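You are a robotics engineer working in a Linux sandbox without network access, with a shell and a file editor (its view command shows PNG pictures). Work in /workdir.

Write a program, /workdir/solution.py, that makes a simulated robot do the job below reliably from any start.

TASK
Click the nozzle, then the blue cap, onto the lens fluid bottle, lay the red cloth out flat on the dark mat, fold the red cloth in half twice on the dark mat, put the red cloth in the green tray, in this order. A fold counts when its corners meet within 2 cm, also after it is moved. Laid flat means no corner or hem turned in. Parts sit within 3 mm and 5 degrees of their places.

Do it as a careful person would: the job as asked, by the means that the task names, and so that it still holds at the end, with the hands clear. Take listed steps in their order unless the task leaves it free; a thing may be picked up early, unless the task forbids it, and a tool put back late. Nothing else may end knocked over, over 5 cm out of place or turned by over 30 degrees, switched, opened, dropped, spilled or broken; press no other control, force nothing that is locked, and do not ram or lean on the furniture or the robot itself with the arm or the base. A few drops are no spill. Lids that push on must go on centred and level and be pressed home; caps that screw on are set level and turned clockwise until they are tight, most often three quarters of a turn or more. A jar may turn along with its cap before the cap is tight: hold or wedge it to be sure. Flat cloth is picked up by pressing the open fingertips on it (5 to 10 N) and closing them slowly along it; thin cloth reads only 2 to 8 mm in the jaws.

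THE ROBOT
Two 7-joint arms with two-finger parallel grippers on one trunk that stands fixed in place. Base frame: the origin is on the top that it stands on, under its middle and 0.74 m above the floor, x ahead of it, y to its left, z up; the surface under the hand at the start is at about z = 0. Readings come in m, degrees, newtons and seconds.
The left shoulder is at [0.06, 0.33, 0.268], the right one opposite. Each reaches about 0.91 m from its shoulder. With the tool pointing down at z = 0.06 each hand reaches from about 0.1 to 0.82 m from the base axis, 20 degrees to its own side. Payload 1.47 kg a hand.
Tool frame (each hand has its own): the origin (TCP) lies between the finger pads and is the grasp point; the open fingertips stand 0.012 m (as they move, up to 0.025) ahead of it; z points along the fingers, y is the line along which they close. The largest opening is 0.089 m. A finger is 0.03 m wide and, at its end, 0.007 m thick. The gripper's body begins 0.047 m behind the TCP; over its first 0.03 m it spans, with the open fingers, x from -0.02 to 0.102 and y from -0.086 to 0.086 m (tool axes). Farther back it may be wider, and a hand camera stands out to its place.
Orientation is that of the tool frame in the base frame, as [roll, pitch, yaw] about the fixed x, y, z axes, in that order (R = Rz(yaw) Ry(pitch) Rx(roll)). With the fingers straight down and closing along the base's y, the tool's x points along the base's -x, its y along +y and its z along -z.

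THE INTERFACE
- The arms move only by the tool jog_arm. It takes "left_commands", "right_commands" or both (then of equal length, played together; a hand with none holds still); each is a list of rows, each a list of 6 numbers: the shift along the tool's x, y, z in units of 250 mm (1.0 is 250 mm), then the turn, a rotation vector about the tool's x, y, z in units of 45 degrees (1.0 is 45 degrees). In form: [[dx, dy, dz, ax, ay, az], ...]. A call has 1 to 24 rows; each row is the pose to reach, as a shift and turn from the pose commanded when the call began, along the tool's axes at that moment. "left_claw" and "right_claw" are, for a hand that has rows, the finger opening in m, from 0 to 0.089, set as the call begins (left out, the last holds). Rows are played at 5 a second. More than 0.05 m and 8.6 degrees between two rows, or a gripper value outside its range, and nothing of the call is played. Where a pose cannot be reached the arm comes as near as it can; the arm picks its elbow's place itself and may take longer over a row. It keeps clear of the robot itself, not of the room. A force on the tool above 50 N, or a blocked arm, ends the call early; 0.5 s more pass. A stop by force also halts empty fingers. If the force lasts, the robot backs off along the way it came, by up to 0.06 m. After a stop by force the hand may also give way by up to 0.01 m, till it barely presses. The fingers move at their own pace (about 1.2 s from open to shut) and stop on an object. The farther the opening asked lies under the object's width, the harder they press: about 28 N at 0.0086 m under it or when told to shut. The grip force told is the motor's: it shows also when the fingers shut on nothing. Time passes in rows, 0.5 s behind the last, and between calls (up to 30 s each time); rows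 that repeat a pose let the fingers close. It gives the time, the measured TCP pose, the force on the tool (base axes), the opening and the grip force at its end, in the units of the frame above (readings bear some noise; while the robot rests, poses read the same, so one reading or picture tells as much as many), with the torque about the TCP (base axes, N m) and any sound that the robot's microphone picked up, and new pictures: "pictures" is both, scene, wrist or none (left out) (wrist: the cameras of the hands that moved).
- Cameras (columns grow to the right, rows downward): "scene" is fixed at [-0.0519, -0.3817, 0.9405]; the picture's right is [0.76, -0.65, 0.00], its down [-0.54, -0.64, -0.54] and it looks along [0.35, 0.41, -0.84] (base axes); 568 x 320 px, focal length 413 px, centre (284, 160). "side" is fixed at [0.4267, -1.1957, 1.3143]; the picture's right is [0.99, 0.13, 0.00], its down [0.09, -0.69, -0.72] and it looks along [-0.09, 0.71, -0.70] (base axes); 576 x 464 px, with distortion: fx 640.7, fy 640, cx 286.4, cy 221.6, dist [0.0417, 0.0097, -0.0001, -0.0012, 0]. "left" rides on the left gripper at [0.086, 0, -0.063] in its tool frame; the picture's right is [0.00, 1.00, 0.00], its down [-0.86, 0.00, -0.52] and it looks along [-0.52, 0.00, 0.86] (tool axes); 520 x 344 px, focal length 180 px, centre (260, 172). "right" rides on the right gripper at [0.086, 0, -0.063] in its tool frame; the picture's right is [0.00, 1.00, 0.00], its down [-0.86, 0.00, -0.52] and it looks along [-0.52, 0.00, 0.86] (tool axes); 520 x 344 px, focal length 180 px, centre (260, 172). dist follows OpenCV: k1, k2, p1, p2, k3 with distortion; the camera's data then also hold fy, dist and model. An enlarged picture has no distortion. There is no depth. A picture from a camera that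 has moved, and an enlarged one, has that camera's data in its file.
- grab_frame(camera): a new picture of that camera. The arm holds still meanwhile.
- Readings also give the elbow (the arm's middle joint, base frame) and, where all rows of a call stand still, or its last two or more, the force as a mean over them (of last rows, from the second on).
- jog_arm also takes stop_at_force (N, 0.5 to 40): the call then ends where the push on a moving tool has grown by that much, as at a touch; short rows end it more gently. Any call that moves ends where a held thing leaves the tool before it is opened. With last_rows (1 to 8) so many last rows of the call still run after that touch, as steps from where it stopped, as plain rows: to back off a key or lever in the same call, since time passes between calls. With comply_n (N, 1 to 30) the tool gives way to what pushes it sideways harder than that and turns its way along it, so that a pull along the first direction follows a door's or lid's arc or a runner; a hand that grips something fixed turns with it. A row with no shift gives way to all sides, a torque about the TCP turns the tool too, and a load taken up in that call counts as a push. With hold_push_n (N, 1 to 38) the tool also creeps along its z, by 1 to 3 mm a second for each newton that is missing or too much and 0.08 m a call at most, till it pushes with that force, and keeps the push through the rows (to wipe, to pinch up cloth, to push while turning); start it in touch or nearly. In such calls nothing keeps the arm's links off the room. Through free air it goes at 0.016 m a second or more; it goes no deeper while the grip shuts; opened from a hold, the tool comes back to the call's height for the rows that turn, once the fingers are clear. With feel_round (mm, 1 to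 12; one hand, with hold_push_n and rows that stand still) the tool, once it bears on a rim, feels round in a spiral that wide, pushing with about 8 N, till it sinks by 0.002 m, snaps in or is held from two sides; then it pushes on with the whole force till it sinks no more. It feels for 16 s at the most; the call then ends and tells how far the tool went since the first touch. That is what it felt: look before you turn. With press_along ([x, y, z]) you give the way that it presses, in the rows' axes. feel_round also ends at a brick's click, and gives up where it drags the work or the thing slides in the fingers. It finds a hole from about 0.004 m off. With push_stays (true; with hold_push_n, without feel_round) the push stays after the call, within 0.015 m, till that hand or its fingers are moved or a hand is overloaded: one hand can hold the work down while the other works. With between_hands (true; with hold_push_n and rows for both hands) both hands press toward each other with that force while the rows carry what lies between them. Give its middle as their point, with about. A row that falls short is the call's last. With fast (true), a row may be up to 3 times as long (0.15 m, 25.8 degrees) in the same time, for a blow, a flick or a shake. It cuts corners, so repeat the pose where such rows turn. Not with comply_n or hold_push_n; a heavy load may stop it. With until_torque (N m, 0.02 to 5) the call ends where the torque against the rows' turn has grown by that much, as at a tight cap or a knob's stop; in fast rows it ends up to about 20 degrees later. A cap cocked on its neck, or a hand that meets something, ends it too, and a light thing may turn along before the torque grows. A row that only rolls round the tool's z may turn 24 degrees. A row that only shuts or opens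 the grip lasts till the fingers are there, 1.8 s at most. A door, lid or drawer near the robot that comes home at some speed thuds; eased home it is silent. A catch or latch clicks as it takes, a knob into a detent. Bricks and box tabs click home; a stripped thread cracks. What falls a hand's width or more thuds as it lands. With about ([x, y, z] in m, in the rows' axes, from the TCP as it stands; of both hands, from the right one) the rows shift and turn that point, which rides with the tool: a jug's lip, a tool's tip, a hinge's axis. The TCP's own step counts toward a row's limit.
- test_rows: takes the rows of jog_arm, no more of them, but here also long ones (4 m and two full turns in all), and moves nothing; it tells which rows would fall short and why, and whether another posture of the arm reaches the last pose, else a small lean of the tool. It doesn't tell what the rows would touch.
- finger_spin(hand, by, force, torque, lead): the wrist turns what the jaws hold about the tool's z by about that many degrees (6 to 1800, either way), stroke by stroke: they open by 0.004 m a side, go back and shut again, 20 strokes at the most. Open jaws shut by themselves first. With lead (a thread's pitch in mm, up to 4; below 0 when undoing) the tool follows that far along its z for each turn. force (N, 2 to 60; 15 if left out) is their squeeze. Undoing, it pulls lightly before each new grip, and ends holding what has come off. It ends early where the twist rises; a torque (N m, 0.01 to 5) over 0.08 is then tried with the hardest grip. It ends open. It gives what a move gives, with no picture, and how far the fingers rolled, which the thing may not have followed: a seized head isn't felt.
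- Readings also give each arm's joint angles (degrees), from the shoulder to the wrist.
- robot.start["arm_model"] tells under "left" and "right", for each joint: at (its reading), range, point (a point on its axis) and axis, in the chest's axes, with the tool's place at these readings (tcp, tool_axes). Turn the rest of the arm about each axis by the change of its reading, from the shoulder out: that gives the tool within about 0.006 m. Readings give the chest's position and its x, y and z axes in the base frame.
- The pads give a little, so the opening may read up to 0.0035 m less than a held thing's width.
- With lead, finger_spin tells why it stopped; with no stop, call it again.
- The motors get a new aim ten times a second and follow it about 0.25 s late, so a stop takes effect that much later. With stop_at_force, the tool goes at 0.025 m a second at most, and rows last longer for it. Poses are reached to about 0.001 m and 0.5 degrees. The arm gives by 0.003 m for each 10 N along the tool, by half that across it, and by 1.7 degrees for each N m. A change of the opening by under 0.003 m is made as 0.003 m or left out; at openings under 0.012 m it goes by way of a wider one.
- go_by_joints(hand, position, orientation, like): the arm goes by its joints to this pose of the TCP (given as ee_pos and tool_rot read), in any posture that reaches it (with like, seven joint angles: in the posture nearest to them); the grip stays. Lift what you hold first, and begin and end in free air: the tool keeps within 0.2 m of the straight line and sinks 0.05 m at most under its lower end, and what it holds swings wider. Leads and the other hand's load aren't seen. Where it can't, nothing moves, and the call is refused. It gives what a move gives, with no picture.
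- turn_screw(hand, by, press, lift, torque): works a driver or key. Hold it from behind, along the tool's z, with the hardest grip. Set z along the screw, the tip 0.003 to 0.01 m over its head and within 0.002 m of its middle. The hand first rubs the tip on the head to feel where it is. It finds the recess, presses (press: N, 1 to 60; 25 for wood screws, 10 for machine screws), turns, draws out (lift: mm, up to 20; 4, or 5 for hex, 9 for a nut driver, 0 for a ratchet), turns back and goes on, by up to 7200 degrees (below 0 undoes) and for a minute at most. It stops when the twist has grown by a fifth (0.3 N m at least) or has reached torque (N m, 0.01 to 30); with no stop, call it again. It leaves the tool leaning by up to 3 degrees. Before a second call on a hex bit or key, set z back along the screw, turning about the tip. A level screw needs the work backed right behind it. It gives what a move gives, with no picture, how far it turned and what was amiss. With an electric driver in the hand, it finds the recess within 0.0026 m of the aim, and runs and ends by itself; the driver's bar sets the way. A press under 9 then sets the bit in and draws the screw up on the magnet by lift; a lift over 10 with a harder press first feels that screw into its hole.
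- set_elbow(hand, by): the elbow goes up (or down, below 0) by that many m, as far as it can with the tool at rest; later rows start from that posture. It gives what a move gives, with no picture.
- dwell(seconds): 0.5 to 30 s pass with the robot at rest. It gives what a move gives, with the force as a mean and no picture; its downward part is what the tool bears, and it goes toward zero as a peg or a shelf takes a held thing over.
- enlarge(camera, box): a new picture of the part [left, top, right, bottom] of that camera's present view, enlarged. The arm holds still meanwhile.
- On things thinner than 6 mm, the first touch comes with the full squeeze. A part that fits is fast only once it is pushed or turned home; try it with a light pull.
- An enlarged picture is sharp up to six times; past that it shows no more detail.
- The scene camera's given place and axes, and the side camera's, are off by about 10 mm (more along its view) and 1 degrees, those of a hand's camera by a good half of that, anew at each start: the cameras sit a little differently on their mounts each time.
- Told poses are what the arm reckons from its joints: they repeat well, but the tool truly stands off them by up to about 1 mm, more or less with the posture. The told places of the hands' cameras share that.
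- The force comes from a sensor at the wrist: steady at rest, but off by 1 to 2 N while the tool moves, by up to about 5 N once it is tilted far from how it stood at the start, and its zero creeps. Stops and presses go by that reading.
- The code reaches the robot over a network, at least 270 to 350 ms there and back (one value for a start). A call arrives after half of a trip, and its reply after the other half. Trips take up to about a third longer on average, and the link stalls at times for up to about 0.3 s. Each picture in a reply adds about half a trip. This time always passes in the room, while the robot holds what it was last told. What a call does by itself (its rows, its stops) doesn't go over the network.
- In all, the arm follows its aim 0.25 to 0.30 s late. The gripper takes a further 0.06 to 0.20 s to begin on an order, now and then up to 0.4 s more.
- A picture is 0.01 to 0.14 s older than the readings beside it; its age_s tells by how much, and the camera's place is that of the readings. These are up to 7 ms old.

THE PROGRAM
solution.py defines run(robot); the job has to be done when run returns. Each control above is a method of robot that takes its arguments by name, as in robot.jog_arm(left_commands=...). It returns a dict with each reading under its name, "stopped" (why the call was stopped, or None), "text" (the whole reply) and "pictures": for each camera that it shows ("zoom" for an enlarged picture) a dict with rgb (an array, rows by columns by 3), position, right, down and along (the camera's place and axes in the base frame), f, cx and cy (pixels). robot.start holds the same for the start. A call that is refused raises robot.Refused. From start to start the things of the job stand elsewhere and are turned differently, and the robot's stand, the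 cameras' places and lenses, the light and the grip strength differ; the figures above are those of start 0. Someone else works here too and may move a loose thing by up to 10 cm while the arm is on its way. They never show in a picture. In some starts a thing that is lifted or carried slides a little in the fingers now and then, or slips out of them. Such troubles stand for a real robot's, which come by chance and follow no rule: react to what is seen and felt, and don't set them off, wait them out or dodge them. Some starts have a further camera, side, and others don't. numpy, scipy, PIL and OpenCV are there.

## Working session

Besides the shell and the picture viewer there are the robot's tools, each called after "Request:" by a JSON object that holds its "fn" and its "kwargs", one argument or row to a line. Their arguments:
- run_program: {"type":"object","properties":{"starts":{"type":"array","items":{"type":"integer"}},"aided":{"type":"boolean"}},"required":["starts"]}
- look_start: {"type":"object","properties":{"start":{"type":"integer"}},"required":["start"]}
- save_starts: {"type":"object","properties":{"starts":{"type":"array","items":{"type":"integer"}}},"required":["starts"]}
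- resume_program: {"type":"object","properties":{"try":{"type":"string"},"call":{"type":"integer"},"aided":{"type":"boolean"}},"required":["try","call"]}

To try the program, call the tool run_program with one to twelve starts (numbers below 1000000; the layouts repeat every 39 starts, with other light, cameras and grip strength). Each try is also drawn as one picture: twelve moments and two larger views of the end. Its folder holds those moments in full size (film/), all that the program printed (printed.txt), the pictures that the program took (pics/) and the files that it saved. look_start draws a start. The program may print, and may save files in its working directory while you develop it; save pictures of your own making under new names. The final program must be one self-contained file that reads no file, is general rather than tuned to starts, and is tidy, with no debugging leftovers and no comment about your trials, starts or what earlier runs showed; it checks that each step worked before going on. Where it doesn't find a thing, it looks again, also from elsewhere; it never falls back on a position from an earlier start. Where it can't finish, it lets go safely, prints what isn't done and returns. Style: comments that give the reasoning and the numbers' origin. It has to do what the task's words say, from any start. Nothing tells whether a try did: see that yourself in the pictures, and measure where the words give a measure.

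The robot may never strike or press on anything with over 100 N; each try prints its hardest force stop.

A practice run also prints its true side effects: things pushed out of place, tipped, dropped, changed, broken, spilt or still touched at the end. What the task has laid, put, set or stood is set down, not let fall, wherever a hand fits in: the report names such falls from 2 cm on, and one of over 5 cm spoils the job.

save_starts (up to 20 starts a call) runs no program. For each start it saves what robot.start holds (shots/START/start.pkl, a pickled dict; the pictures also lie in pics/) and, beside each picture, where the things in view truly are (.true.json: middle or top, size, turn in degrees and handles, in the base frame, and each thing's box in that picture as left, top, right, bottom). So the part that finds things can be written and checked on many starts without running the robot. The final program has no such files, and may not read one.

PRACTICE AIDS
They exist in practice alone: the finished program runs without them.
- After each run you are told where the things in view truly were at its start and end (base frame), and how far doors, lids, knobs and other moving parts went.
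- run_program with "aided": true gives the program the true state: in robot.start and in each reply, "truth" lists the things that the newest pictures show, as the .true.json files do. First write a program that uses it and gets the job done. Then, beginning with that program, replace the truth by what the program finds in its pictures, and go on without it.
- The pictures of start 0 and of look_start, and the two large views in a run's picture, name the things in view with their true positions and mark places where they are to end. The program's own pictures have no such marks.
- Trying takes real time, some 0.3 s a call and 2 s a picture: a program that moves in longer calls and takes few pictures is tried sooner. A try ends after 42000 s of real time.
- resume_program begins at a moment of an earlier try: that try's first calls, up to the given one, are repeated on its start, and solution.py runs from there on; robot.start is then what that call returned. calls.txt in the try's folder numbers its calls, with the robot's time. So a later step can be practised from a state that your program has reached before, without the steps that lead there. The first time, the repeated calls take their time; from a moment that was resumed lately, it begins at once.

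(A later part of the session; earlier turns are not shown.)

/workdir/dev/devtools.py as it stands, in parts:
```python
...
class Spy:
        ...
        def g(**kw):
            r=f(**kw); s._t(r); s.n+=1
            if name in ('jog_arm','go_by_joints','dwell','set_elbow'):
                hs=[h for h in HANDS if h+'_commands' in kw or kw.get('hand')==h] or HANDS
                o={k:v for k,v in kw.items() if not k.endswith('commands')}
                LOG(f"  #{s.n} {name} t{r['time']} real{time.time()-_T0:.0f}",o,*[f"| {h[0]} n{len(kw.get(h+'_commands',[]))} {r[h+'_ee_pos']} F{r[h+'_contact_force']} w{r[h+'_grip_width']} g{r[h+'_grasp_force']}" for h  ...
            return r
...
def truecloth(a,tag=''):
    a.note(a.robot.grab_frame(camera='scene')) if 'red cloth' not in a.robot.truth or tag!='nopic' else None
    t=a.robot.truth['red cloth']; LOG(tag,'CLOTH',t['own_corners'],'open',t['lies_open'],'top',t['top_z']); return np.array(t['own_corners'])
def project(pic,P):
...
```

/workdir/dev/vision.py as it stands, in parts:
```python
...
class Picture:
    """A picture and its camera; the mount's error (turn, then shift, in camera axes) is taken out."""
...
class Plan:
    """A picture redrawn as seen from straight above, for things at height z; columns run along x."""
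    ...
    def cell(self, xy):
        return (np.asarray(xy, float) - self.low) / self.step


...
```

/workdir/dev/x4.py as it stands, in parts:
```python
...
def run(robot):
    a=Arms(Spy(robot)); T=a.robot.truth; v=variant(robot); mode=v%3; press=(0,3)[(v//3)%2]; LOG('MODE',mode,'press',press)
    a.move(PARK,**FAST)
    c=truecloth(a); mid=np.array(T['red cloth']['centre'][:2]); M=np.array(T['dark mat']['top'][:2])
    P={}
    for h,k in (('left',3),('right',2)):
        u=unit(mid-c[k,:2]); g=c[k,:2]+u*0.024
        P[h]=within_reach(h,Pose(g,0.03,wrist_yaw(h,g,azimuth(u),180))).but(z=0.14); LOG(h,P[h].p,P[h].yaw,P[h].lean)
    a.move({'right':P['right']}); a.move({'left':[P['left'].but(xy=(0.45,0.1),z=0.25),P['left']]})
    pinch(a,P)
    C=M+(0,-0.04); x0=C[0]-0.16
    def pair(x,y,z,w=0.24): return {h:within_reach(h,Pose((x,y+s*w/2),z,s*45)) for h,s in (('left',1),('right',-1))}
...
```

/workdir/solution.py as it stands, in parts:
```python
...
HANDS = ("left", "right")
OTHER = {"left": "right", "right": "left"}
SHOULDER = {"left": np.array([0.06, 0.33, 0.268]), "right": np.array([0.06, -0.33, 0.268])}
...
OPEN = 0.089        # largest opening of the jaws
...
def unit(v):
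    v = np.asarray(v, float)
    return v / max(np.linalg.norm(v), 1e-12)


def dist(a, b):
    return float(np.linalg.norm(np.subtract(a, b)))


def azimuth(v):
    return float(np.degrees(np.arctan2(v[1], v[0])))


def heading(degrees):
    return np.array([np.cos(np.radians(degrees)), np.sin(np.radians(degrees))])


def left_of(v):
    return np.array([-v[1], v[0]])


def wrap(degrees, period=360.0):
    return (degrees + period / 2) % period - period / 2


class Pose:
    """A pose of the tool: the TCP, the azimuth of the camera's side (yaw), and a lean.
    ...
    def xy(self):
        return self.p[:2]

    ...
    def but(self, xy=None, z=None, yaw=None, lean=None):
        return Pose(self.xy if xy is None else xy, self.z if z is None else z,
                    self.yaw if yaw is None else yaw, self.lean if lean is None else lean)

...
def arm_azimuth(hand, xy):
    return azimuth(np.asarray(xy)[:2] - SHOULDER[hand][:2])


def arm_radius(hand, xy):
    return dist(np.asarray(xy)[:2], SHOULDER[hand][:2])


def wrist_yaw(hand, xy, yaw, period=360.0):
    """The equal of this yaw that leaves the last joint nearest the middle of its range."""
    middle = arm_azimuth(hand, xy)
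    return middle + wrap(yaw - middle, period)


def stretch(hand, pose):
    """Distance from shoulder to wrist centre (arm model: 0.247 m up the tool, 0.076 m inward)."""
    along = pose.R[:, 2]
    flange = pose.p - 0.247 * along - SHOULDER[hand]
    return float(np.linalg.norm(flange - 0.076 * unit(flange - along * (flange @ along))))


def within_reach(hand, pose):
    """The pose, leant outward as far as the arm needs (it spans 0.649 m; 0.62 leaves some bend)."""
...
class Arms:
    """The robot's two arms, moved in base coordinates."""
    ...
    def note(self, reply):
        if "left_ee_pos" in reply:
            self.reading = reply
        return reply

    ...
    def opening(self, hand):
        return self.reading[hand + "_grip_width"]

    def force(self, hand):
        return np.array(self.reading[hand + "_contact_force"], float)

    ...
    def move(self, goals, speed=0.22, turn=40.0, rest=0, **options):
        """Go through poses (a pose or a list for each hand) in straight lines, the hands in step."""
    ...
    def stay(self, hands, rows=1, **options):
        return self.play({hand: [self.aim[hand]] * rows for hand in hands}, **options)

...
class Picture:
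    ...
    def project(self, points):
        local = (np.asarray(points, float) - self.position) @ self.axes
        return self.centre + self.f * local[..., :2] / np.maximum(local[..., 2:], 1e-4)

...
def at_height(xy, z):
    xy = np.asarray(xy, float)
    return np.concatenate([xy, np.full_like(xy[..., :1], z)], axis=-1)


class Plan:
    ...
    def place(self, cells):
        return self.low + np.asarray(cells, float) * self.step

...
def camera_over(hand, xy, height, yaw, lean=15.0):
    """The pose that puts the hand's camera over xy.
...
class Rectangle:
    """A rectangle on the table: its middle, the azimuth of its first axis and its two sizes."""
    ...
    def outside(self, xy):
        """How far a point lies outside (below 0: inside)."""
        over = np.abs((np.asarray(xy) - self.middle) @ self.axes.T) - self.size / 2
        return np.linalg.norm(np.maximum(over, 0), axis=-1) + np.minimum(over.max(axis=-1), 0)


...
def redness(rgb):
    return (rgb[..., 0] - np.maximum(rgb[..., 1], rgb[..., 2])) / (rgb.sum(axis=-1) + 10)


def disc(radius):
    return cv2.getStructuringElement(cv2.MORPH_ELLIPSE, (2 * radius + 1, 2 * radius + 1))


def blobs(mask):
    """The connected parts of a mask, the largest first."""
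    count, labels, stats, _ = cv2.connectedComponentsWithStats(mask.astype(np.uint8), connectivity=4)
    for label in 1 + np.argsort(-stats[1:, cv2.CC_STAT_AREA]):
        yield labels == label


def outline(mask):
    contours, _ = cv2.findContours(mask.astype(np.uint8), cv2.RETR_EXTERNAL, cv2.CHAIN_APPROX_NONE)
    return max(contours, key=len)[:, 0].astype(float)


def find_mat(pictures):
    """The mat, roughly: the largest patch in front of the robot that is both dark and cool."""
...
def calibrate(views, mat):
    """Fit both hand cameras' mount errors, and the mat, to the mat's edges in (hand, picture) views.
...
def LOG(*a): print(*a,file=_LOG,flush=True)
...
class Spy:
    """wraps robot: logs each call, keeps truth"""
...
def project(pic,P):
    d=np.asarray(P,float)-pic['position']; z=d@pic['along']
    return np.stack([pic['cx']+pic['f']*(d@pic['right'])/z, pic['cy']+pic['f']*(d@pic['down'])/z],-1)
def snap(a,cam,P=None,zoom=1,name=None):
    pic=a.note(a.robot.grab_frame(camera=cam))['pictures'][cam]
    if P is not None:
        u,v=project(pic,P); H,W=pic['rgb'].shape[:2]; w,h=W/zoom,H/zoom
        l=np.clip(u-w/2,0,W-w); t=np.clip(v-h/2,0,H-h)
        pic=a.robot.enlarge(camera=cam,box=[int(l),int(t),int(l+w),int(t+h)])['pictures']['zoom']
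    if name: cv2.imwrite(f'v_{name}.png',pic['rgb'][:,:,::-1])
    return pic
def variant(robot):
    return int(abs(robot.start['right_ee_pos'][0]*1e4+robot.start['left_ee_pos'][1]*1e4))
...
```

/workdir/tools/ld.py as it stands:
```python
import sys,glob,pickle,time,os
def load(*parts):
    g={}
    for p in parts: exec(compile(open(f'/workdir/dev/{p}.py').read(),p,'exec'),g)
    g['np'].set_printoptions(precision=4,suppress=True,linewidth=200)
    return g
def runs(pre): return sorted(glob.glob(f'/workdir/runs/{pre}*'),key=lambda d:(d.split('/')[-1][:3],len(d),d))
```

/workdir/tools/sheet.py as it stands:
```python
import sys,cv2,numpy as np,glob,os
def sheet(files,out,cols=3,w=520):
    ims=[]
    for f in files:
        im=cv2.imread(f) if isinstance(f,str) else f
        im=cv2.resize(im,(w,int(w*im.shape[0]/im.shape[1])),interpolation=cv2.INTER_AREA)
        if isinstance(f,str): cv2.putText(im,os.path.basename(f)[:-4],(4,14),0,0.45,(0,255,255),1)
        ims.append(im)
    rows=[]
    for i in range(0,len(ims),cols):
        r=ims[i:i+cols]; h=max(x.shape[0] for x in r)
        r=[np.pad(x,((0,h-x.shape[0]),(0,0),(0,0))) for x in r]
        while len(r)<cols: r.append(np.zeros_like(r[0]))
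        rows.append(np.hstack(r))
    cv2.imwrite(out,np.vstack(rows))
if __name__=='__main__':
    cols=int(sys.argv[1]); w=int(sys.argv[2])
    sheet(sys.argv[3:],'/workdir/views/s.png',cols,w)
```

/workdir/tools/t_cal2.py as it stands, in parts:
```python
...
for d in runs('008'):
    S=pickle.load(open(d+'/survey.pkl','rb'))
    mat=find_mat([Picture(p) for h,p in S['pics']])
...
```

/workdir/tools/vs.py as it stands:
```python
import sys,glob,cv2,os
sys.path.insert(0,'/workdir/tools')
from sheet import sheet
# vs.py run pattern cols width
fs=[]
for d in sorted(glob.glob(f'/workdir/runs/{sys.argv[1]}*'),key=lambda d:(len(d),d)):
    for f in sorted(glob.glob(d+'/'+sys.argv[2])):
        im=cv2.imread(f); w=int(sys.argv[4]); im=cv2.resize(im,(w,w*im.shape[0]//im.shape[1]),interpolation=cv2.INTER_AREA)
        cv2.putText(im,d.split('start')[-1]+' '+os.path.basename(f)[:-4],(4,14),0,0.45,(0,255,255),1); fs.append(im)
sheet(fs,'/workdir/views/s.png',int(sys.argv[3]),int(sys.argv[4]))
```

View /workdir/views/s.png

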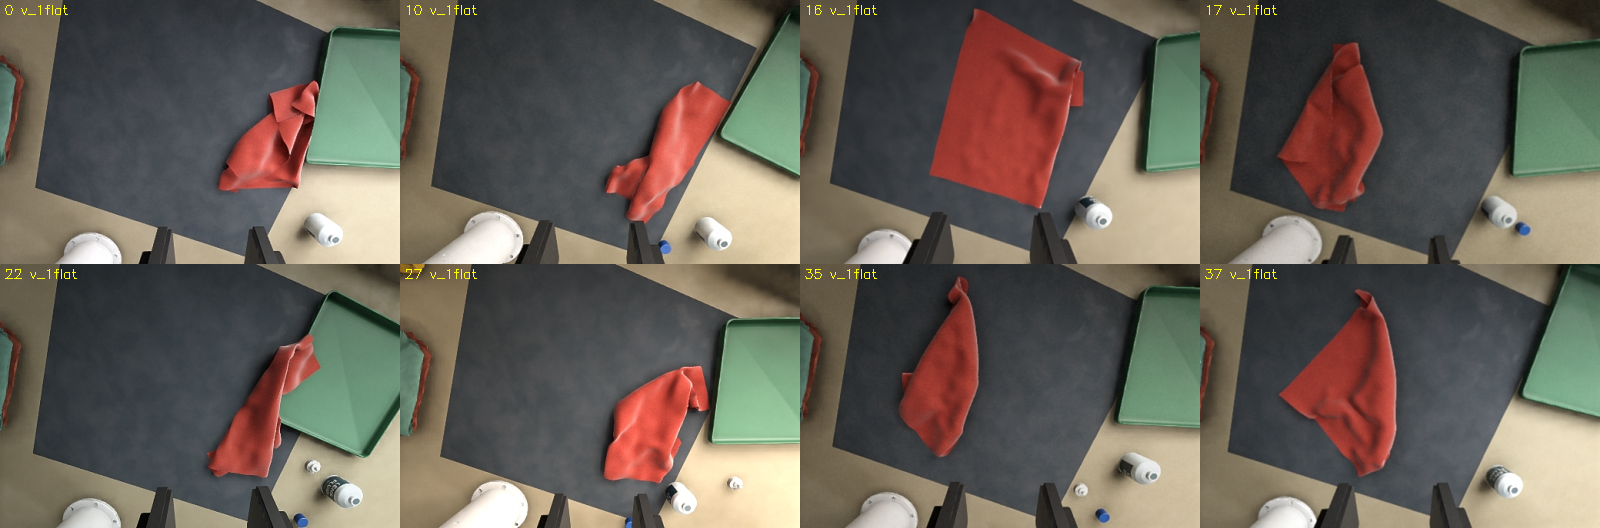

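```bash
cd /workdir; python3 - <<'E'
import glob,re
for d in sorted(glob.glob('runs/00[67]*')+glob.glob('runs/010*')):
    try: L=[l for l in open(d+'/log.txt') if l.startswith('  #')]
    except: continue
    out=[]
    for i,l in enumerate(L):
        if 'hold_push' in l and "_claw': 0.0}" in l:
            t=lambda l:float(re.search(r' t([\d.]+)',l).group(1))
            f=lambda l:' '.join(m[0]+':'+m[1][2:]+'/'+m[2] for m in re.findall(r'\| (\w) .*? w([\d.]+) g([\d.]+)',l))
            out.append(f'[{t(l)-t(L[i-1]):.1f}s {f(l)} > {f(L[i+1])}]')
    print(d[5:],*out)
E
python3 tools/vs.py 010 'v_2fold.png' 4 400; grep -h "layers CLOTH" runs/010*/log.txt
```

```text
007_start1 [3.2s r:0019/28.0 > r:0019/27.8] [6.1s l:0024/4.7 > l:0024/5.0]
007_start2 [2.7s r:0101/27.9 > r:0032/8.1] [2.7s l:0/21.3 > l:0/21.4]
007_start3 [6.1s r:0019/3.5 > r:0019/3.7] [6.1s l:0019/8.5 > l:0019/8.4]
007_start4 [2.7s r:0068/19.5 > r:0025/6.8] [3.0s l:0015/28.2 > l:0015/28.2]
007_start5 [2.0s r:0021/27.4 > r:0021/28.1] [6.0s l:0028/8.3 > l:0028/8.9]
007_start6 [5.6s r:002/27.5 > r:002/27.6] [6.1s l:0032/4.7 > l:002/27.8]
007_start7 [2.9s r:0021/28.1 > r:0021/28.0] [6.1s l:0021/11.1 > l:0021/10.9]
007_start9 [2.4s r:0015/27.9 > r:0015/27.9] [3.5s l:0025/28.0 > l:0025/27.9]
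010_start0 [6.0s l:0025/3.7 r:0014/27.6 > l:0025/4.1 r:0014/28.0] [2.1s l:0/21.9 r:0/22.7 > l:0/22.6 r:0/22.8] [6.1s l:0032/5.0 > l:0029/4.0]
010_start10 [2.6s l:0/22.0 r:0099/27.6 > l:0/22.1 r:0091/28.0] [6.1s l:0046/3.6 r:0027/25.5 > l:0015/27.9 r:003/25.5] [2.0s l:0019/27.8 > l:0019/28.1]
010_start16 [6.1s l:0043/2.8 r:0019/27.9 > l:0012/27.1 r:0019/27.8] [6.1s l:0028/9.2 r:0009/27.6 > l:0025/8.8 r:0009/27.8] [6.2s l:0028/8.8 > l:0025/7.3]
010_start17 [2.4s l:0017/27.3 r:0/22.4 > l:0013/28.5 r:0/22.4] [3.8s l:0007/27.7 r:0017/28.3 > l:0007/28.0 r:0017/28.1] [1.8s l:0/22.4 > l:0/23.1]
010_start22 [2.6s l:0/22.3 r:0024/27.9 > l:0/22.9 r:0024/28.4] [2.9s l:0015/27.7 r:0/20.5 > l:0015/28.0 r:0/19.9] [6.1s l:0044/2.8 > l:0015/27.6]
010_start27 [2.3s l:0/22.9 r:002/28.4 > l:0/23.1 r:002/27.8] [3.2s l:002/28.0 r:0/22.6 > l:002/27.8 r:0/22.5] [6.1s l:0032/8.9 > l:0032/9.0]
010_start35 [2.2s l:002/28.1 r:0/21.6 > l:002/27.9 r:0/22.0] [6.1s l:006/11.8 r:0/22.7 > l:0036/5.4 r:0/22.3] [2.7s l:002/27.9 > l:002/28.5]
010_start37 [2.2s l:002/27.9 r:0016/27.8 > l:002/28.0 r:0016/27.3] [6.2s l:0023/3.9 r:0/22.6 > l:0023/3.6 r:0/22.6] [1.9s l:0/19.9 > l:0/20.0]
layers CLOTH [[0.335, 0.075, 0.1], [0.364, 0.041, 0.174], [0.468, -0.008, 0.055], [0.379, 0.032, 0.156]] open 0.13 top 0.236
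layers CLOTH [[0.244, 0.104, 0.005], [0.316, 0.042, 0.112], [0.327, 0.019, 0.179], [0.328, 0.048, 0.001]] open 0.17 top 0.246
layers CLOTH [[0.313, 0.242, 0.114], [0.372, 0.241, 0.059], [0.343, 0.167, 0.137], [0.33, 0.267, 0.175]] open 0.14 top 0.237
layers CLOTH [[0.183, 0.274, 0.019], [0.152, 0.22, 0.001], [0.165, 0.318, 0.001], [0.366, 0.272, 0.001]] open 0.27 top 0.048
layers CLOTH [[0.325, 0.078, 0.118], [0.318, 0.053, 0.12], [0.354, 0.036, 0.21], [0.355, 0.065, 0.087]] open 0.17 top 0.234
layers CLOTH [[0.29, 0.147, 0.001], [0.267, 0.091, 0.113], [0.378, 0.059, 0.143], [0.286, 0.094, 0.188]] open 0.13 top 0.243
layers CLOTH [[0.371, 0.29, 0.089], [0.315, 0.32, 0.021], [0.413, 0.326, 0.03], [0.447, 0.236, 0.104]] open 0.16 top 0.238
layers CLOTH [[0.329, 0.395, 0.018], [0.271, 0.221, 0.002], [0.282, 0.245, 0.001], [0.533, 0.312, 0.008]] open 0.46 top 0.035
```

```bash
cd /workdir; cat > tools/c0.py <<'E'
import sys; sys.path.insert(0,'tools')
from ld import *; from sheet import sheet
globals().update(load('motion','vision'))
ims=[]
for d in runs('008'):
    S=pickle.load(open(d+'/survey.pkl','rb')); t=S['truth']['red cloth']; c=np.array(t['centre'][:2])
    P=Plan(Picture(S['pics'][0][1]),c-0.18,c+0.18,0.0009,0.005); im=np.ascontiguousarray(np.clip(P.rgb,0,255).astype(np.uint8)[:,:,::-1])
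    for k,q in enumerate(t['own_corners']):
        u=P.cell(q[:2]).astype(int); cv2.circle(im,tuple(u),3,(0,255,255),-1); cv2.putText(im,str(k),tuple(u+4),0,0.5,(0,255,255),1)
    ims.append(im[::-1][:400,:400].copy())
sheet(ims,'views/s2.png',4,400)
E
python3 tools/c0.py
```

```text
(no output)
```

View /workdir/views/s2.png

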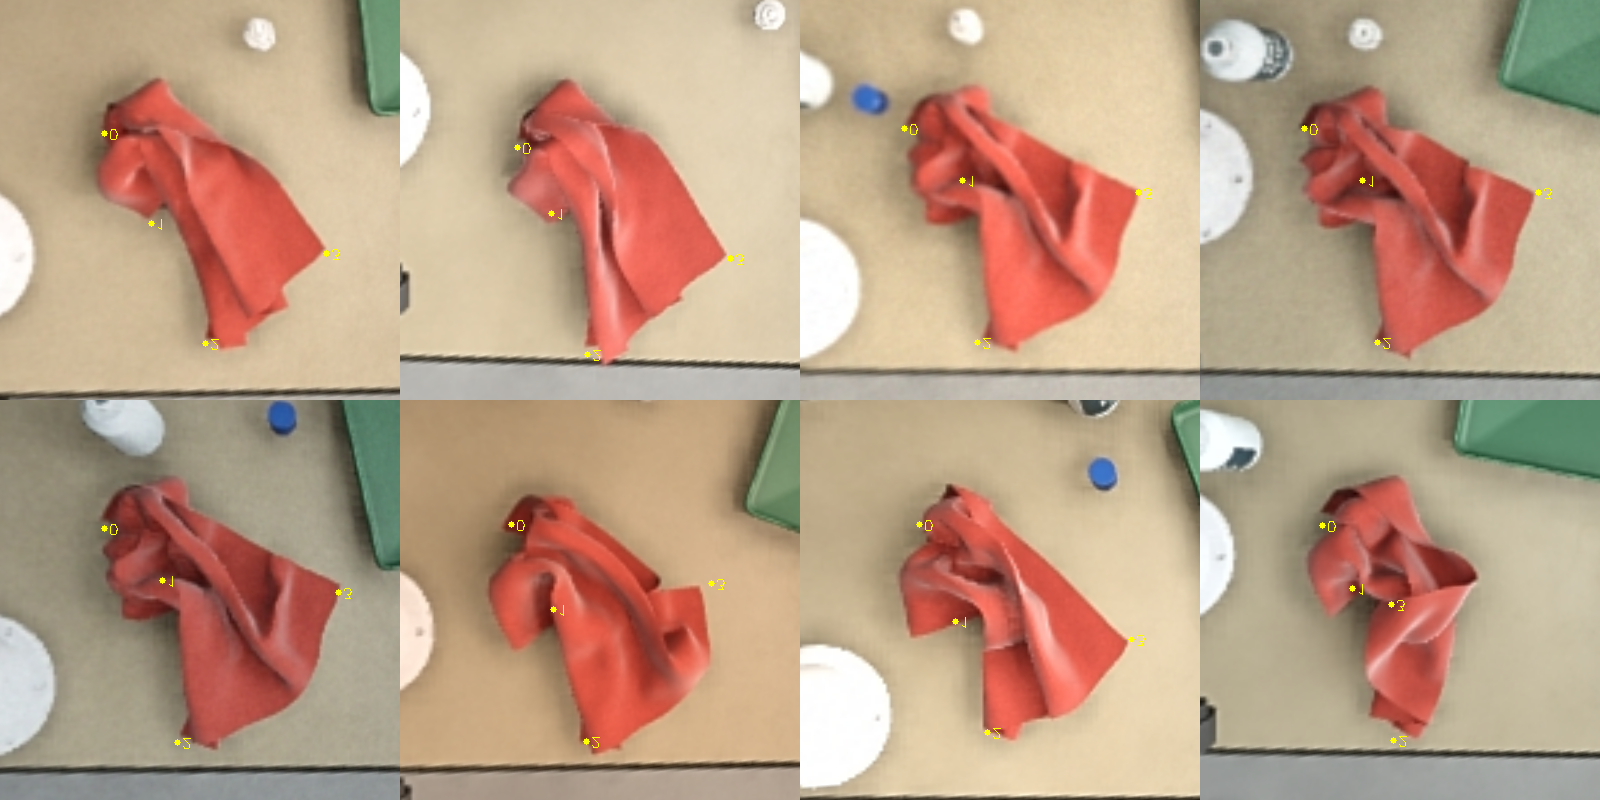

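```bash
cd /workdir
cat > dev/space.py <<'E'


def body(hand, pose):
    """Balls (x, y, z, radius) that cover the arm at this pose, with its elbow up.

    The hand's sizes are those told for the gripper and its camera; upper arm (0.298 m) and forearm
    (0.351 m) come from the arm model.
    """
    R, shoulder = pose.R, SHOULDER[hand]
    own = np.array([[0, 0, 0.005, 0.025], [0, 0.055, -0.055, 0.032], [0, -0.055, -0.055, 0.032],
                    [0.075, 0.025, -0.075, 0.035], [0.075, -0.025, -0.075, 0.035],
                    [0, 0, -0.09, 0.05], [0, 0, -0.14, 0.05], [0, 0, -0.19, 0.05], [0, 0, -0.25, 0.055]])
    flange = pose.p - 0.247 * R[:, 2] - shoulder
    wrist = flange - 0.076 * unit(flange - R[:, 2] * (flange @ R[:, 2]))
    span = np.linalg.norm(wrist)
    along = (0.298 ** 2 - 0.351 ** 2 + span ** 2) / (2 * span)
    up = unit(np.array([0, 0, span ** 2]) - wrist * wrist[2])
    elbow = wrist / span * along + up * np.sqrt(max(0.298 ** 2 - along ** 2, 0))
    links = np.vstack([np.linspace(wrist, elbow, 7), np.linspace(elbow, 0 * elbow, 6)[1:]]) + shoulder
    return np.vstack([np.c_[pose.p + own[:, :3] @ R.T, own[:, 3]], np.c_[links, np.full(len(links), 0.06)]])


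def gap(balls, others):
    between = np.linalg.norm(balls[:, None, :3] - others[None, :, :3], axis=2)
    return float((between - balls[:, None, 3] - others[None, :, 3]).min())


def post(xy, height, radius):
    return np.array([[xy[0], xy[1], z, radius] for z in np.arange(0, height + 0.001, radius)])


class Room:
    """What is known of the table: the mat, the tray and the places of the small things."""

    def __init__(self):
        self.mat = self.tray = None
        self.things = {}

    def margin(self, poses):
        """The least room, in m, that the hands at these poses have; below 0 they can't be there."""
        balls = {hand: body(hand, pose) for hand, pose in poses.items()}
        room = [gap(*balls.values())] if len(balls) == 2 else []
        for hand, pose in poses.items():
            own = balls[hand]
            room += [0.64 - stretch(hand, pose) + 0.01, arm_radius(hand, pose.xy) - 0.16,
                     (168 - abs(pose.yaw - arm_azimuth(hand, pose.xy))) / 1000,
                     # Window and wall stand close behind the mat: stay within 8 cm of its far edge.
                     self.mat.middle[0] + self.mat.size[0] / 2 + 0.08 - (own[:, 0] + own[:, 3]).max(),
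                     gap(own[:9], np.vstack([post((0, 0), 0.6, 0.035), post(SHOULDER[hand], 0.27, 0.065)]))]
            if "bottle" in self.things:
                room.append(gap(own, post(self.things["bottle"], 0.08, 0.026)) - 0.01)
            if pose.z < 0.055:
                room.append(self.tray.outside(pose.xy) - 0.025)
        return min(room)
E
cat > dev/clothsee.py <<'E'

SIDE = 0.28     # the cloth is a square of about this side


class Tip:
    """A point where the cloth's outline turns outward sharply."""

    def __init__(self, shape, index):
        line, count = shape.line, len(shape.line)
        self.index = index
        fits = []
        for way in (1, -1):
            arm = line[(index + way * np.arange(3, 15)) % count]
            middle = arm.mean(axis=0)
            _, spread, axes = np.linalg.svd(arm - middle)
            fits.append((middle, axes[0] * np.sign(axes[0] @ (arm[-1] - arm[0])), spread[1] / np.sqrt(len(arm))))
        (p, a, bend_a), (q, b, bend_b) = fits
        self.arms = (a, b)
        self.angle = float(np.degrees(np.arccos(np.clip(a @ b, -1, 1))))
        self.inward = unit(a + b + 0.01 * left_of(a - b))
        self.xy = line[index]
        apex = p + a * np.linalg.lstsq(np.c_[a, -b], q - p, rcond=None)[0][0]
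        self.blunt = dist(apex, self.xy)
        self.bend = max(bend_a, bend_b)
        if self.blunt < 0.005:
            self.xy = apex


class Shape:
    """The cloth as one picture shows it from above."""

    def __init__(self, plan, mask):
        self.plan, self.mask = plan, mask
        self.area = mask.sum() * plan.step ** 2
        self.middle = plan.place(np.argwhere(mask).mean(axis=0)[::-1])
        raw = ndimage.gaussian_filter1d(plan.place(outline(mask)), 1.2, axis=0, mode="wrap")
        if cv2.contourArea(raw.astype(np.float32), oriented=True) < 0:
            raw = raw[::-1]
        raw = np.vstack([raw, raw[:1]])
        run = np.r_[0, np.cumsum(np.linalg.norm(np.diff(raw, axis=0), axis=1))]
        # The outline runs counterclockwise with a point every 2 mm.
        self.line = np.stack([np.interp(np.arange(0, run[-1], 0.002), run, raw[:, k]) for k in (0, 1)], axis=1)
        ahead, behind = np.roll(self.line, -7, axis=0) - self.line, self.line - np.roll(self.line, 7, axis=0)
        turn = np.degrees(np.arctan2(behind[:, 0] * ahead[:, 1] - behind[:, 1] * ahead[:, 0],
                                     np.sum(behind * ahead, axis=1)))
        peaks = (turn > 35) & (turn == ndimage.maximum_filter1d(turn, 15, mode="wrap"))
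        self.tips = [Tip(self, index) for index in np.flatnonzero(peaks)]

    def depth(self, xy):
        """How far inside the outline a point lies (below 0: outside)."""
        return cv2.pointPolygonTest((self.line * 1000).astype(np.float32), tuple(np.asarray(xy) * 1000.0), True) / 1000


def find_cloth(picture, around, reach=0.3, step=0.001, z=0.002):
    """The largest red patch near a place, or None."""
    plan = Plan(picture, np.asarray(around) - reach, np.asarray(around) + reach, step, z)
    red = redness(cv2.GaussianBlur(plan.rgb, (0, 0), 0.7)) * plan.seen
    core = next(blobs(cv2.morphologyEx((red > 0.2).astype(np.uint8), cv2.MORPH_OPEN, disc(2))), None)
    if core is None or core.sum() * step ** 2 < 0.004:
        return None
    mask = next(m for m in blobs(red > 0.5 * np.median(red[core])) if (m & core).any())
    return Shape(plan, ndimage.binary_fill_holes(mask))
E
cat > dev/x5.py <<'E'
PARK={'left':Pose((0.25,0.50),0.30,-20),'right':Pose((0.33,-0.25),0.28,0)}
FAST=dict(speed=0.3,turn=80,fast=True,rest=2)
rng=np.random.default_rng(0); DATA=[]
def frame(a,h,mount): return Picture(a.note(a.robot.grab_frame(camera=h))['pictures'][h],mount)
def zoom(a,h,pic,pts,mount,pad=8):
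    px=pic.project(pts); lo=np.maximum(px.min(0)-pad,0); hi=np.minimum(px.max(0)+pad,[520,344])
    return Picture(a.robot.enlarge(camera=h,box=[int(lo[0]),int(lo[1]),int(hi[0]),int(hi[1])])['pictures']['zoom'],mount)
def survey(a):
    pics=[]
    def shot(h,xy,z,yaw):
        a.move({h:camera_over(h,xy,z,yaw)},**FAST); pics.append((h,a.note(a.robot.grab_frame(camera=h))['pictures'][h]))
    shot('right',(0.36,0.0),0.36,-80); shot('right',(0.26,-0.03),0.40,10); shot('right',(0.28,0.03),0.42,100)
    a.move({'right':PARK['right']},**FAST)
    shot('left',(0.38,0.18),0.45,0); shot('left',(0.36,0.12),0.36,-100); shot('left',(0.38,0.25),0.40,90)
    a.move({'left':PARK['left']},**FAST)
    mat=find_mat([Picture(p) for _,p in pics]); m,mat,res,_=calibrate(pics,mat); return m,mat
class X: pass
def look(a,S,h,c,tag):
    goal={h:camera_over(h,c,0.42,arm_azimuth(h,c)+(20 if h=='left' else -20))}
    a.move({'left':a.aim['left'].but(z=max(0.2,a.aim['left'].z)),OTHER[h]:PARK[OTHER[h]]} if h=='left' else {'left':PARK['left']},claw=OPEN,**FAST); a.move(goal,claw=OPEN,**FAST)
    pic=frame(a,h,S.m[h]); t=a.robot.truth['red cloth']; sh=find_cloth(pic,c,0.35,0.002)
    z=zoom(a,h,pic,at_height(sh.line,0.002),S.m[h]); sh=find_cloth(z,sh.middle,0.26)
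    C=np.array(t['own_corners'])
    for tip in sh.tips:
        d=np.linalg.norm(C[:,:2]-tip.xy,axis=1); tip.k=int(np.argmin(d)) if d.min()<0.011 else None
    LOG('LOOK',tag,z.rgb.shape,'area %.2f'%(sh.area/SIDE**2),'open',t['lies_open'],'top',t['top_z'],C.tolist(),[(tp.k,round(tp.angle)) for tp in sh.tips])
    DATA.append(dict(tag=tag,pic=z.data,mount=S.m[h],truth=t,mid=sh.middle)); pickle.dump(DATA,open('data.pkl','wb'))
    im=np.ascontiguousarray(np.clip(sh.plan.rgb,0,255).astype(np.uint8)[:,:,::-1])
    for q in C: cv2.circle(im,tuple(sh.plan.cell(q[:2]).astype(int)),3,(0,255,255),-1)
    sh.im=im; sh.tag=tag; sh.C=C; sh.open=t['lies_open']; cv2.imwrite(f'v_{tag}.png',im[::-1])
    return sh
def mark(sh,pts):
    for p in pts: cv2.circle(sh.im,tuple(sh.plan.cell(p).astype(int)),8,(255,255,0),2)
    cv2.imwrite(f'v_{sh.tag}.png',sh.im[::-1])
def pinch(a,S,h,P,tip):
    op=S.opening; F=S.F
    a.move({h:P.but(z=0.05)},claw=op)
    a.move({h:P.but(z=0.01)},speed=0.025,stop_at_force=3); z0=a.aim[h].z
    a.stay([h],2,claw=0.0,hold_push_n=F); r0=(a.opening(h),a.reading[h+'_grasp_force'])
    a.move({h:a.aim[h].but(z=0.05)},speed=0.1,rest=1); r1=(a.opening(h),a.reading[h+'_grasp_force']); r2=None
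    if r1[0]>0.0004 and r1[1]<15: a.stay([h],2,claw=0.0); r2=(a.opening(h),a.reading[h+'_grasp_force'])
    LOG('PINCH',h,'op',op,'F',F,'true',tip.k,'ang',round(tip.angle),'z0 %.4f'%z0,r0,r1,r2)
    return a.opening(h)>0.0004
def spot(sh,tip,S):
    s=(S.opening/2+0.007)/np.tan(np.radians(np.clip(tip.angle,60,100)/2))+0.004
    return tip.xy+tip.inward*s
def line_poses(mid,phi,w,z,yaws):
    return {h:within_reach(h,Pose(mid+s*heading(phi)*w/2,z,yaws[h])) for h,s in (('left',1),('right',-1))}
def plan_pair(room,sh,A,B,S):
    best=None
    for L,R in ((A,B),(B,A)):
        g={'left':spot(sh,L,S),'right':spot(sh,R,S)}; tips={'left':L,'right':R}
        phi=90+wrap(azimuth(g['left']-g['right'])-90); w=dist(*g.values())
        if abs(phi-90)>115: continue
        for fl in (0,180):
          for fr in (0,180):
            yaws={h:wrist_yaw(h,g[h],azimuth(-tips[h].inward)+f) for h,f in (('left',fl),('right',fr))}
            P={h:within_reach(h,Pose(g[h],0.026,yaws[h])) for h in HANDS}
            if max(np.linalg.norm(p.lean) for p in P.values())>12: continue
            m=room.margin(P); mid=(g['left']+g['right'])/2; end={h:np.clip(yaws[h]+90-phi,*( (-150,140) if h=='left' else (-105,190))) for h in HANDS}
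            path=[]
            for t in np.linspace(0,1,5):
                path.append(line_poses(mid+(S.hang-mid)*t,phi+(90-phi)*t,w,0.14+0.26*min(1,t*2),{h:yaws[h]+(end[h]-yaws[h])*t for h in HANDS}))
                m=min(m,room.margin(path[-1]))
            sc=min(m,0.025)-0.00003*abs(phi-90)-0.002*(fl+fr)/180
            if m>0.003 and (best is None or sc>best[0]): best=(sc,P,tips,path,end,w)
    return best
def release(a,hs,S):
    a.stay(hs,claw=0.04)
    a.move({h:a.aim[h].but(z=0.14) for h in hs},speed=0.15,rest=1)
def fetch(a,S,room,sh,h,tip):
    g=spot(sh,tip,S); mark(sh,[g]); opts=[within_reach(h,Pose(g,0.026,wrist_yaw(h,g,azimuth(tip.inward)+f))) for f in (0,180)]
    P=max(opts,key=lambda p:min(room.margin({h:p}),0.03)-abs(p.yaw-arm_azimuth(h,g))*1e-5)
    a.move({h:P.but(z=0.15)})
    if not pinch(a,S,h,P,tip): return release(a,[h],S)
    lay_one(a,S,h)
def lay_one(a,S,h):
    P=a.aim[h].but(lean=(0,0)); d=heading(-75 if h=='right' else 75); st=S.C-d*0.15+(-0.03,0)
    a.move({h:[within_reach(h,p) for p in (P.but(z=0.25),P.but(z=0.48),P.but(xy=(P.xy+st)/2,z=0.48),P.but(xy=st,z=0.46))]},rest=5)
    a.move({h:[within_reach(h,P.but(xy=st+d*x,z=z)) for x,z in ((0,0.39),(0.09,0.23),(0.2,0.11),(0.3,0.04))]},speed=0.15)
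    release(a,[h],S)
def spread(a,S,room,sh,plan):
    _,P,tips,path,end,w=plan; mark(sh,[p.xy for p in P.values()])
    a.move({'left':P['left'].but(z=0.15)},**FAST); a.move({'right':P['right'].but(z=0.15)},**FAST)
    ok={h:pinch(a,S,h,P[h],tips[h]) for h in HANDS}
    if not all(ok.values()): return release(a,HANDS,S)
    a.move({h:[p[h] for p in path] for h in HANDS})
    mid=S.hang
    a.move(line_poses(mid,90,0.42,0.40,end),speed=0.025,stop_at_force=2)
    w=dist(a.aim['left'].xy,a.aim['right'].xy); f=a.force('left'); w-=0.005
    a.move(line_poses(mid,90,w,0.40,end),rest=5); snap(a,'scene'); C=np.array(a.robot.truth['red cloth']['own_corners'])
    LOG('TAUT %.3f'%w,f,[(h,a.opening(h),int(np.argmin(np.linalg.norm(C-a.aim[h].p+(0,0,0.02),axis=1))),np.linalg.norm(C-a.aim[h].p+(0,0,0.02),axis=1).min().round(3)) for h in HANDS])
    x1=S.C[0]+0.12
    path=[line_poses(np.array([x,S.C[1]]),90,w,z,end) for x,z in ((mid[0],0.33),(mid[0]+0.08,0.21),(x1-0.09,0.09),(x1-0.02,0.045),(x1,0.034))]
    a.move({h:[p[h] for p in path] for h in HANDS},speed=0.15)
    release(a,HANDS,S)
def setup(robot):
    a=Arms(Spy(robot)); T=a.robot.truth; S=X(); v=variant(robot)
    S.opening=(0.028,0.04)[v%2]; S.F=(5,9)[(v//2)%2]; LOG('PARAM',S.opening,S.F)
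    a.move(PARK,**FAST); S.m,mat=survey(a)
    room=Room(); room.mat=mat; room.tray=Rectangle(T['green tray']['centre'][:2],T['green tray']['yaw'],(0.222,0.222)); room.things['bottle']=np.array(T['lens fluid bottle']['centre'][:2])
    y=max(mat.middle[1]-0.08,0.1)
    while min(room.tray.outside(np.array([[mat.middle[0]+x,y-0.14] for x in np.linspace(-0.15,0.15,9)])))<0.04: y+=0.01
    S.C=np.array([mat.middle[0]+0.0,y]); S.hang=np.array([S.C[0]-0.17,y]); S.hang[0]=max(S.hang[0],0.235); LOG('C',S.C)
    return a,S,room
def flatten(a,S,room,n=6):
    T=a.robot.truth
    for it in range(n):
        c=np.array(T['red cloth']['centre'][:2]); h='right' if c[1]<room.mat.middle[1]-0.28 else 'left'
        if it: c=S.C if a.aim['left'].xy[1]<0.45 or a.aim['right'].xy[1]>-0.1 else c; h='right' if c[1]<room.mat.middle[1]-0.28 else 'left'
        sh=look(a,S,h,c,f'{it}')
        if sh.open>0.97: return sh
        true=[t for t in sh.tips if t.k is not None]
        one=lambda t:(t.k is not None)*1.0-abs(t.angle-90)/100-t.blunt*20+rng.random()*0.1
        if h=='right': fetch(a,S,room,sh,'right',max([t for t in sh.tips if arm_radius('right',t.xy)>0.2],key=one)); continue
        pairs=[]
        for i,A in enumerate(sh.tips):
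            for B in sh.tips[:i]:
                d=dist(A.xy,B.xy)
                if d<0.15: continue
                adj=A.k is not None and B.k is not None and (A.k-B.k)%2==1
                pairs.append((max(one(A),one(B))+0.5*min(one(A),one(B))+adj*1.0+d,A,B))
        for sc,A,B in sorted(pairs,key=lambda p:-p[0])[:6]:
            plan=plan_pair(room,sh,A,B,S); LOG('PAIR',round(sc,2),A.k,B.k,'d %.2f'%dist(A.xy,B.xy),plan and round(plan[0],3))
            if plan: spread(a,S,room,sh,plan); break
        else:
            tip=max(sh.tips,key=one); h='left' if arm_radius('left',tip.xy)>0.21 else 'right'
            if h=='right': a.move({'left':PARK['left']},**FAST)
            fetch(a,S,room,sh,h,tip)
    return look(a,S,'left',S.C,f'{n}')
def run(robot):
    a,S,room=setup(robot)
    flatten(a,S,room,5)
E
cat > build.sh <<'E'
#!/bin/sh
cd /workdir; f=""; for p in "$@"; do f="$f dev/$p.py"; done; cat $f > solution.py; python3 -m py_compile solution.py
E
chmod +x build.sh; ./build.sh motion vision space clothsee devtools x5
python3 - <<'E'
import sys; sys.path.insert(0,'tools')
from ld import *
globals().update(load('motion','vision','space','clothsee'))
for d in runs('008')[:3]:
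    S=pickle.load(open(d+'/survey.pkl','rb')); t=S['truth']['red cloth']
    t0=time.time(); sh=find_cloth(Picture(S['pics'][0][1]),t['centre'][:2]); print(time.time()-t0,sh.area,[(p.xy.round(3),round(p.angle)) for p in sh.tips],t['own_corners'])
r=Room(); r.mat=Rectangle((0.405,0.2),0,(0.45,0.5)); r.tray=Rectangle((0.55,-0.2),0,(0.22,0.22))
t0=time.time()
for P in ({'left':Pose((0.3723,-0.2859),0.14,-22),'right':Pose((0.2577,-0.3541),0.14,-94)},{'left':Pose((0.404,-0.2433),0.14,3),'right':Pose((0.2867,-0.3533),0.14,81)},{'left':Pose((0.27,0.1),0.026,-135),'right':Pose((0.52,0.1),0.026,-45)},{'left':Pose((0.52,0.3),0.026,45),'right':Pose((0.27,0.3),0.026,135)},{'left':Pose((0.4,0.26),0.026,90),'right':Pose((0.4,0.14),0.026,-90)}):
    print(gap(*[body(h,p) for h,p in P.items()]),r.margin(P))
print((time.time()-t0)/10)
E
```

```text
0.06296968460083008 0.023382999999999998 [(array([ 0.289, -0.414]), 88), (array([ 0.308, -0.41 ]), 130), (array([ 0.347, -0.376]), 139), (array([ 0.383, -0.325]), 94), (array([ 0.233, -0.168]), 87), (array([ 0.183, -0.199]), 121), (array([ 0.181, -0.271]), 118), (array([ 0.22 , -0.295]), 134), (array([ 0.276, -0.403]), 118)] [[0.184, -0.219, 0.001], [0.226, -0.3, 0.001], [0.275, -0.408, 0.001], [0.384, -0.327, 0.001]]
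0.04733562469482422 0.024283 [(array([ 0.348, -0.495]), 171), (array([ 0.392, -0.456]), 93), (array([ 0.247, -0.293]), 92), (array([ 0.204, -0.337]), 126), (array([ 0.195, -0.394]), 96), (array([ 0.229, -0.423]), 126), (array([ 0.265, -0.534]), 151), (array([ 0.285, -0.553]), 66)] [[0.204, -0.356, 0.004], [0.234, -0.415, 0.001], [0.267, -0.542, 0.002], [0.395, -0.456, 0.001]]
0.04399299621582031 0.027417 [(array([ 0.378, -0.242]), 95), (array([ 0.237, -0.15 ]), 89), (array([ 0.169, -0.179]), 129), (array([ 0.17 , -0.208]), 175), (array([ 0.175, -0.237]), 160), (array([ 0.186, -0.268]), 109), (array([ 0.241, -0.376]), 111), (array([ 0.262, -0.386]), 117)] [[0.167, -0.185, 0.01], [0.219, -0.231, 0.001], [0.233, -0.377, 0.001], [0.378, -0.242, 0.001]]
-0.019570848861805927 -0.019570848861805927
0.006392370622104737 0.006392370622104737
0.06356765704020209 0.06356765704020209
0.010413168403203603 0.010413168403203603
0.010000000000000002 0.010000000000000002
0.0003462553024291992
```

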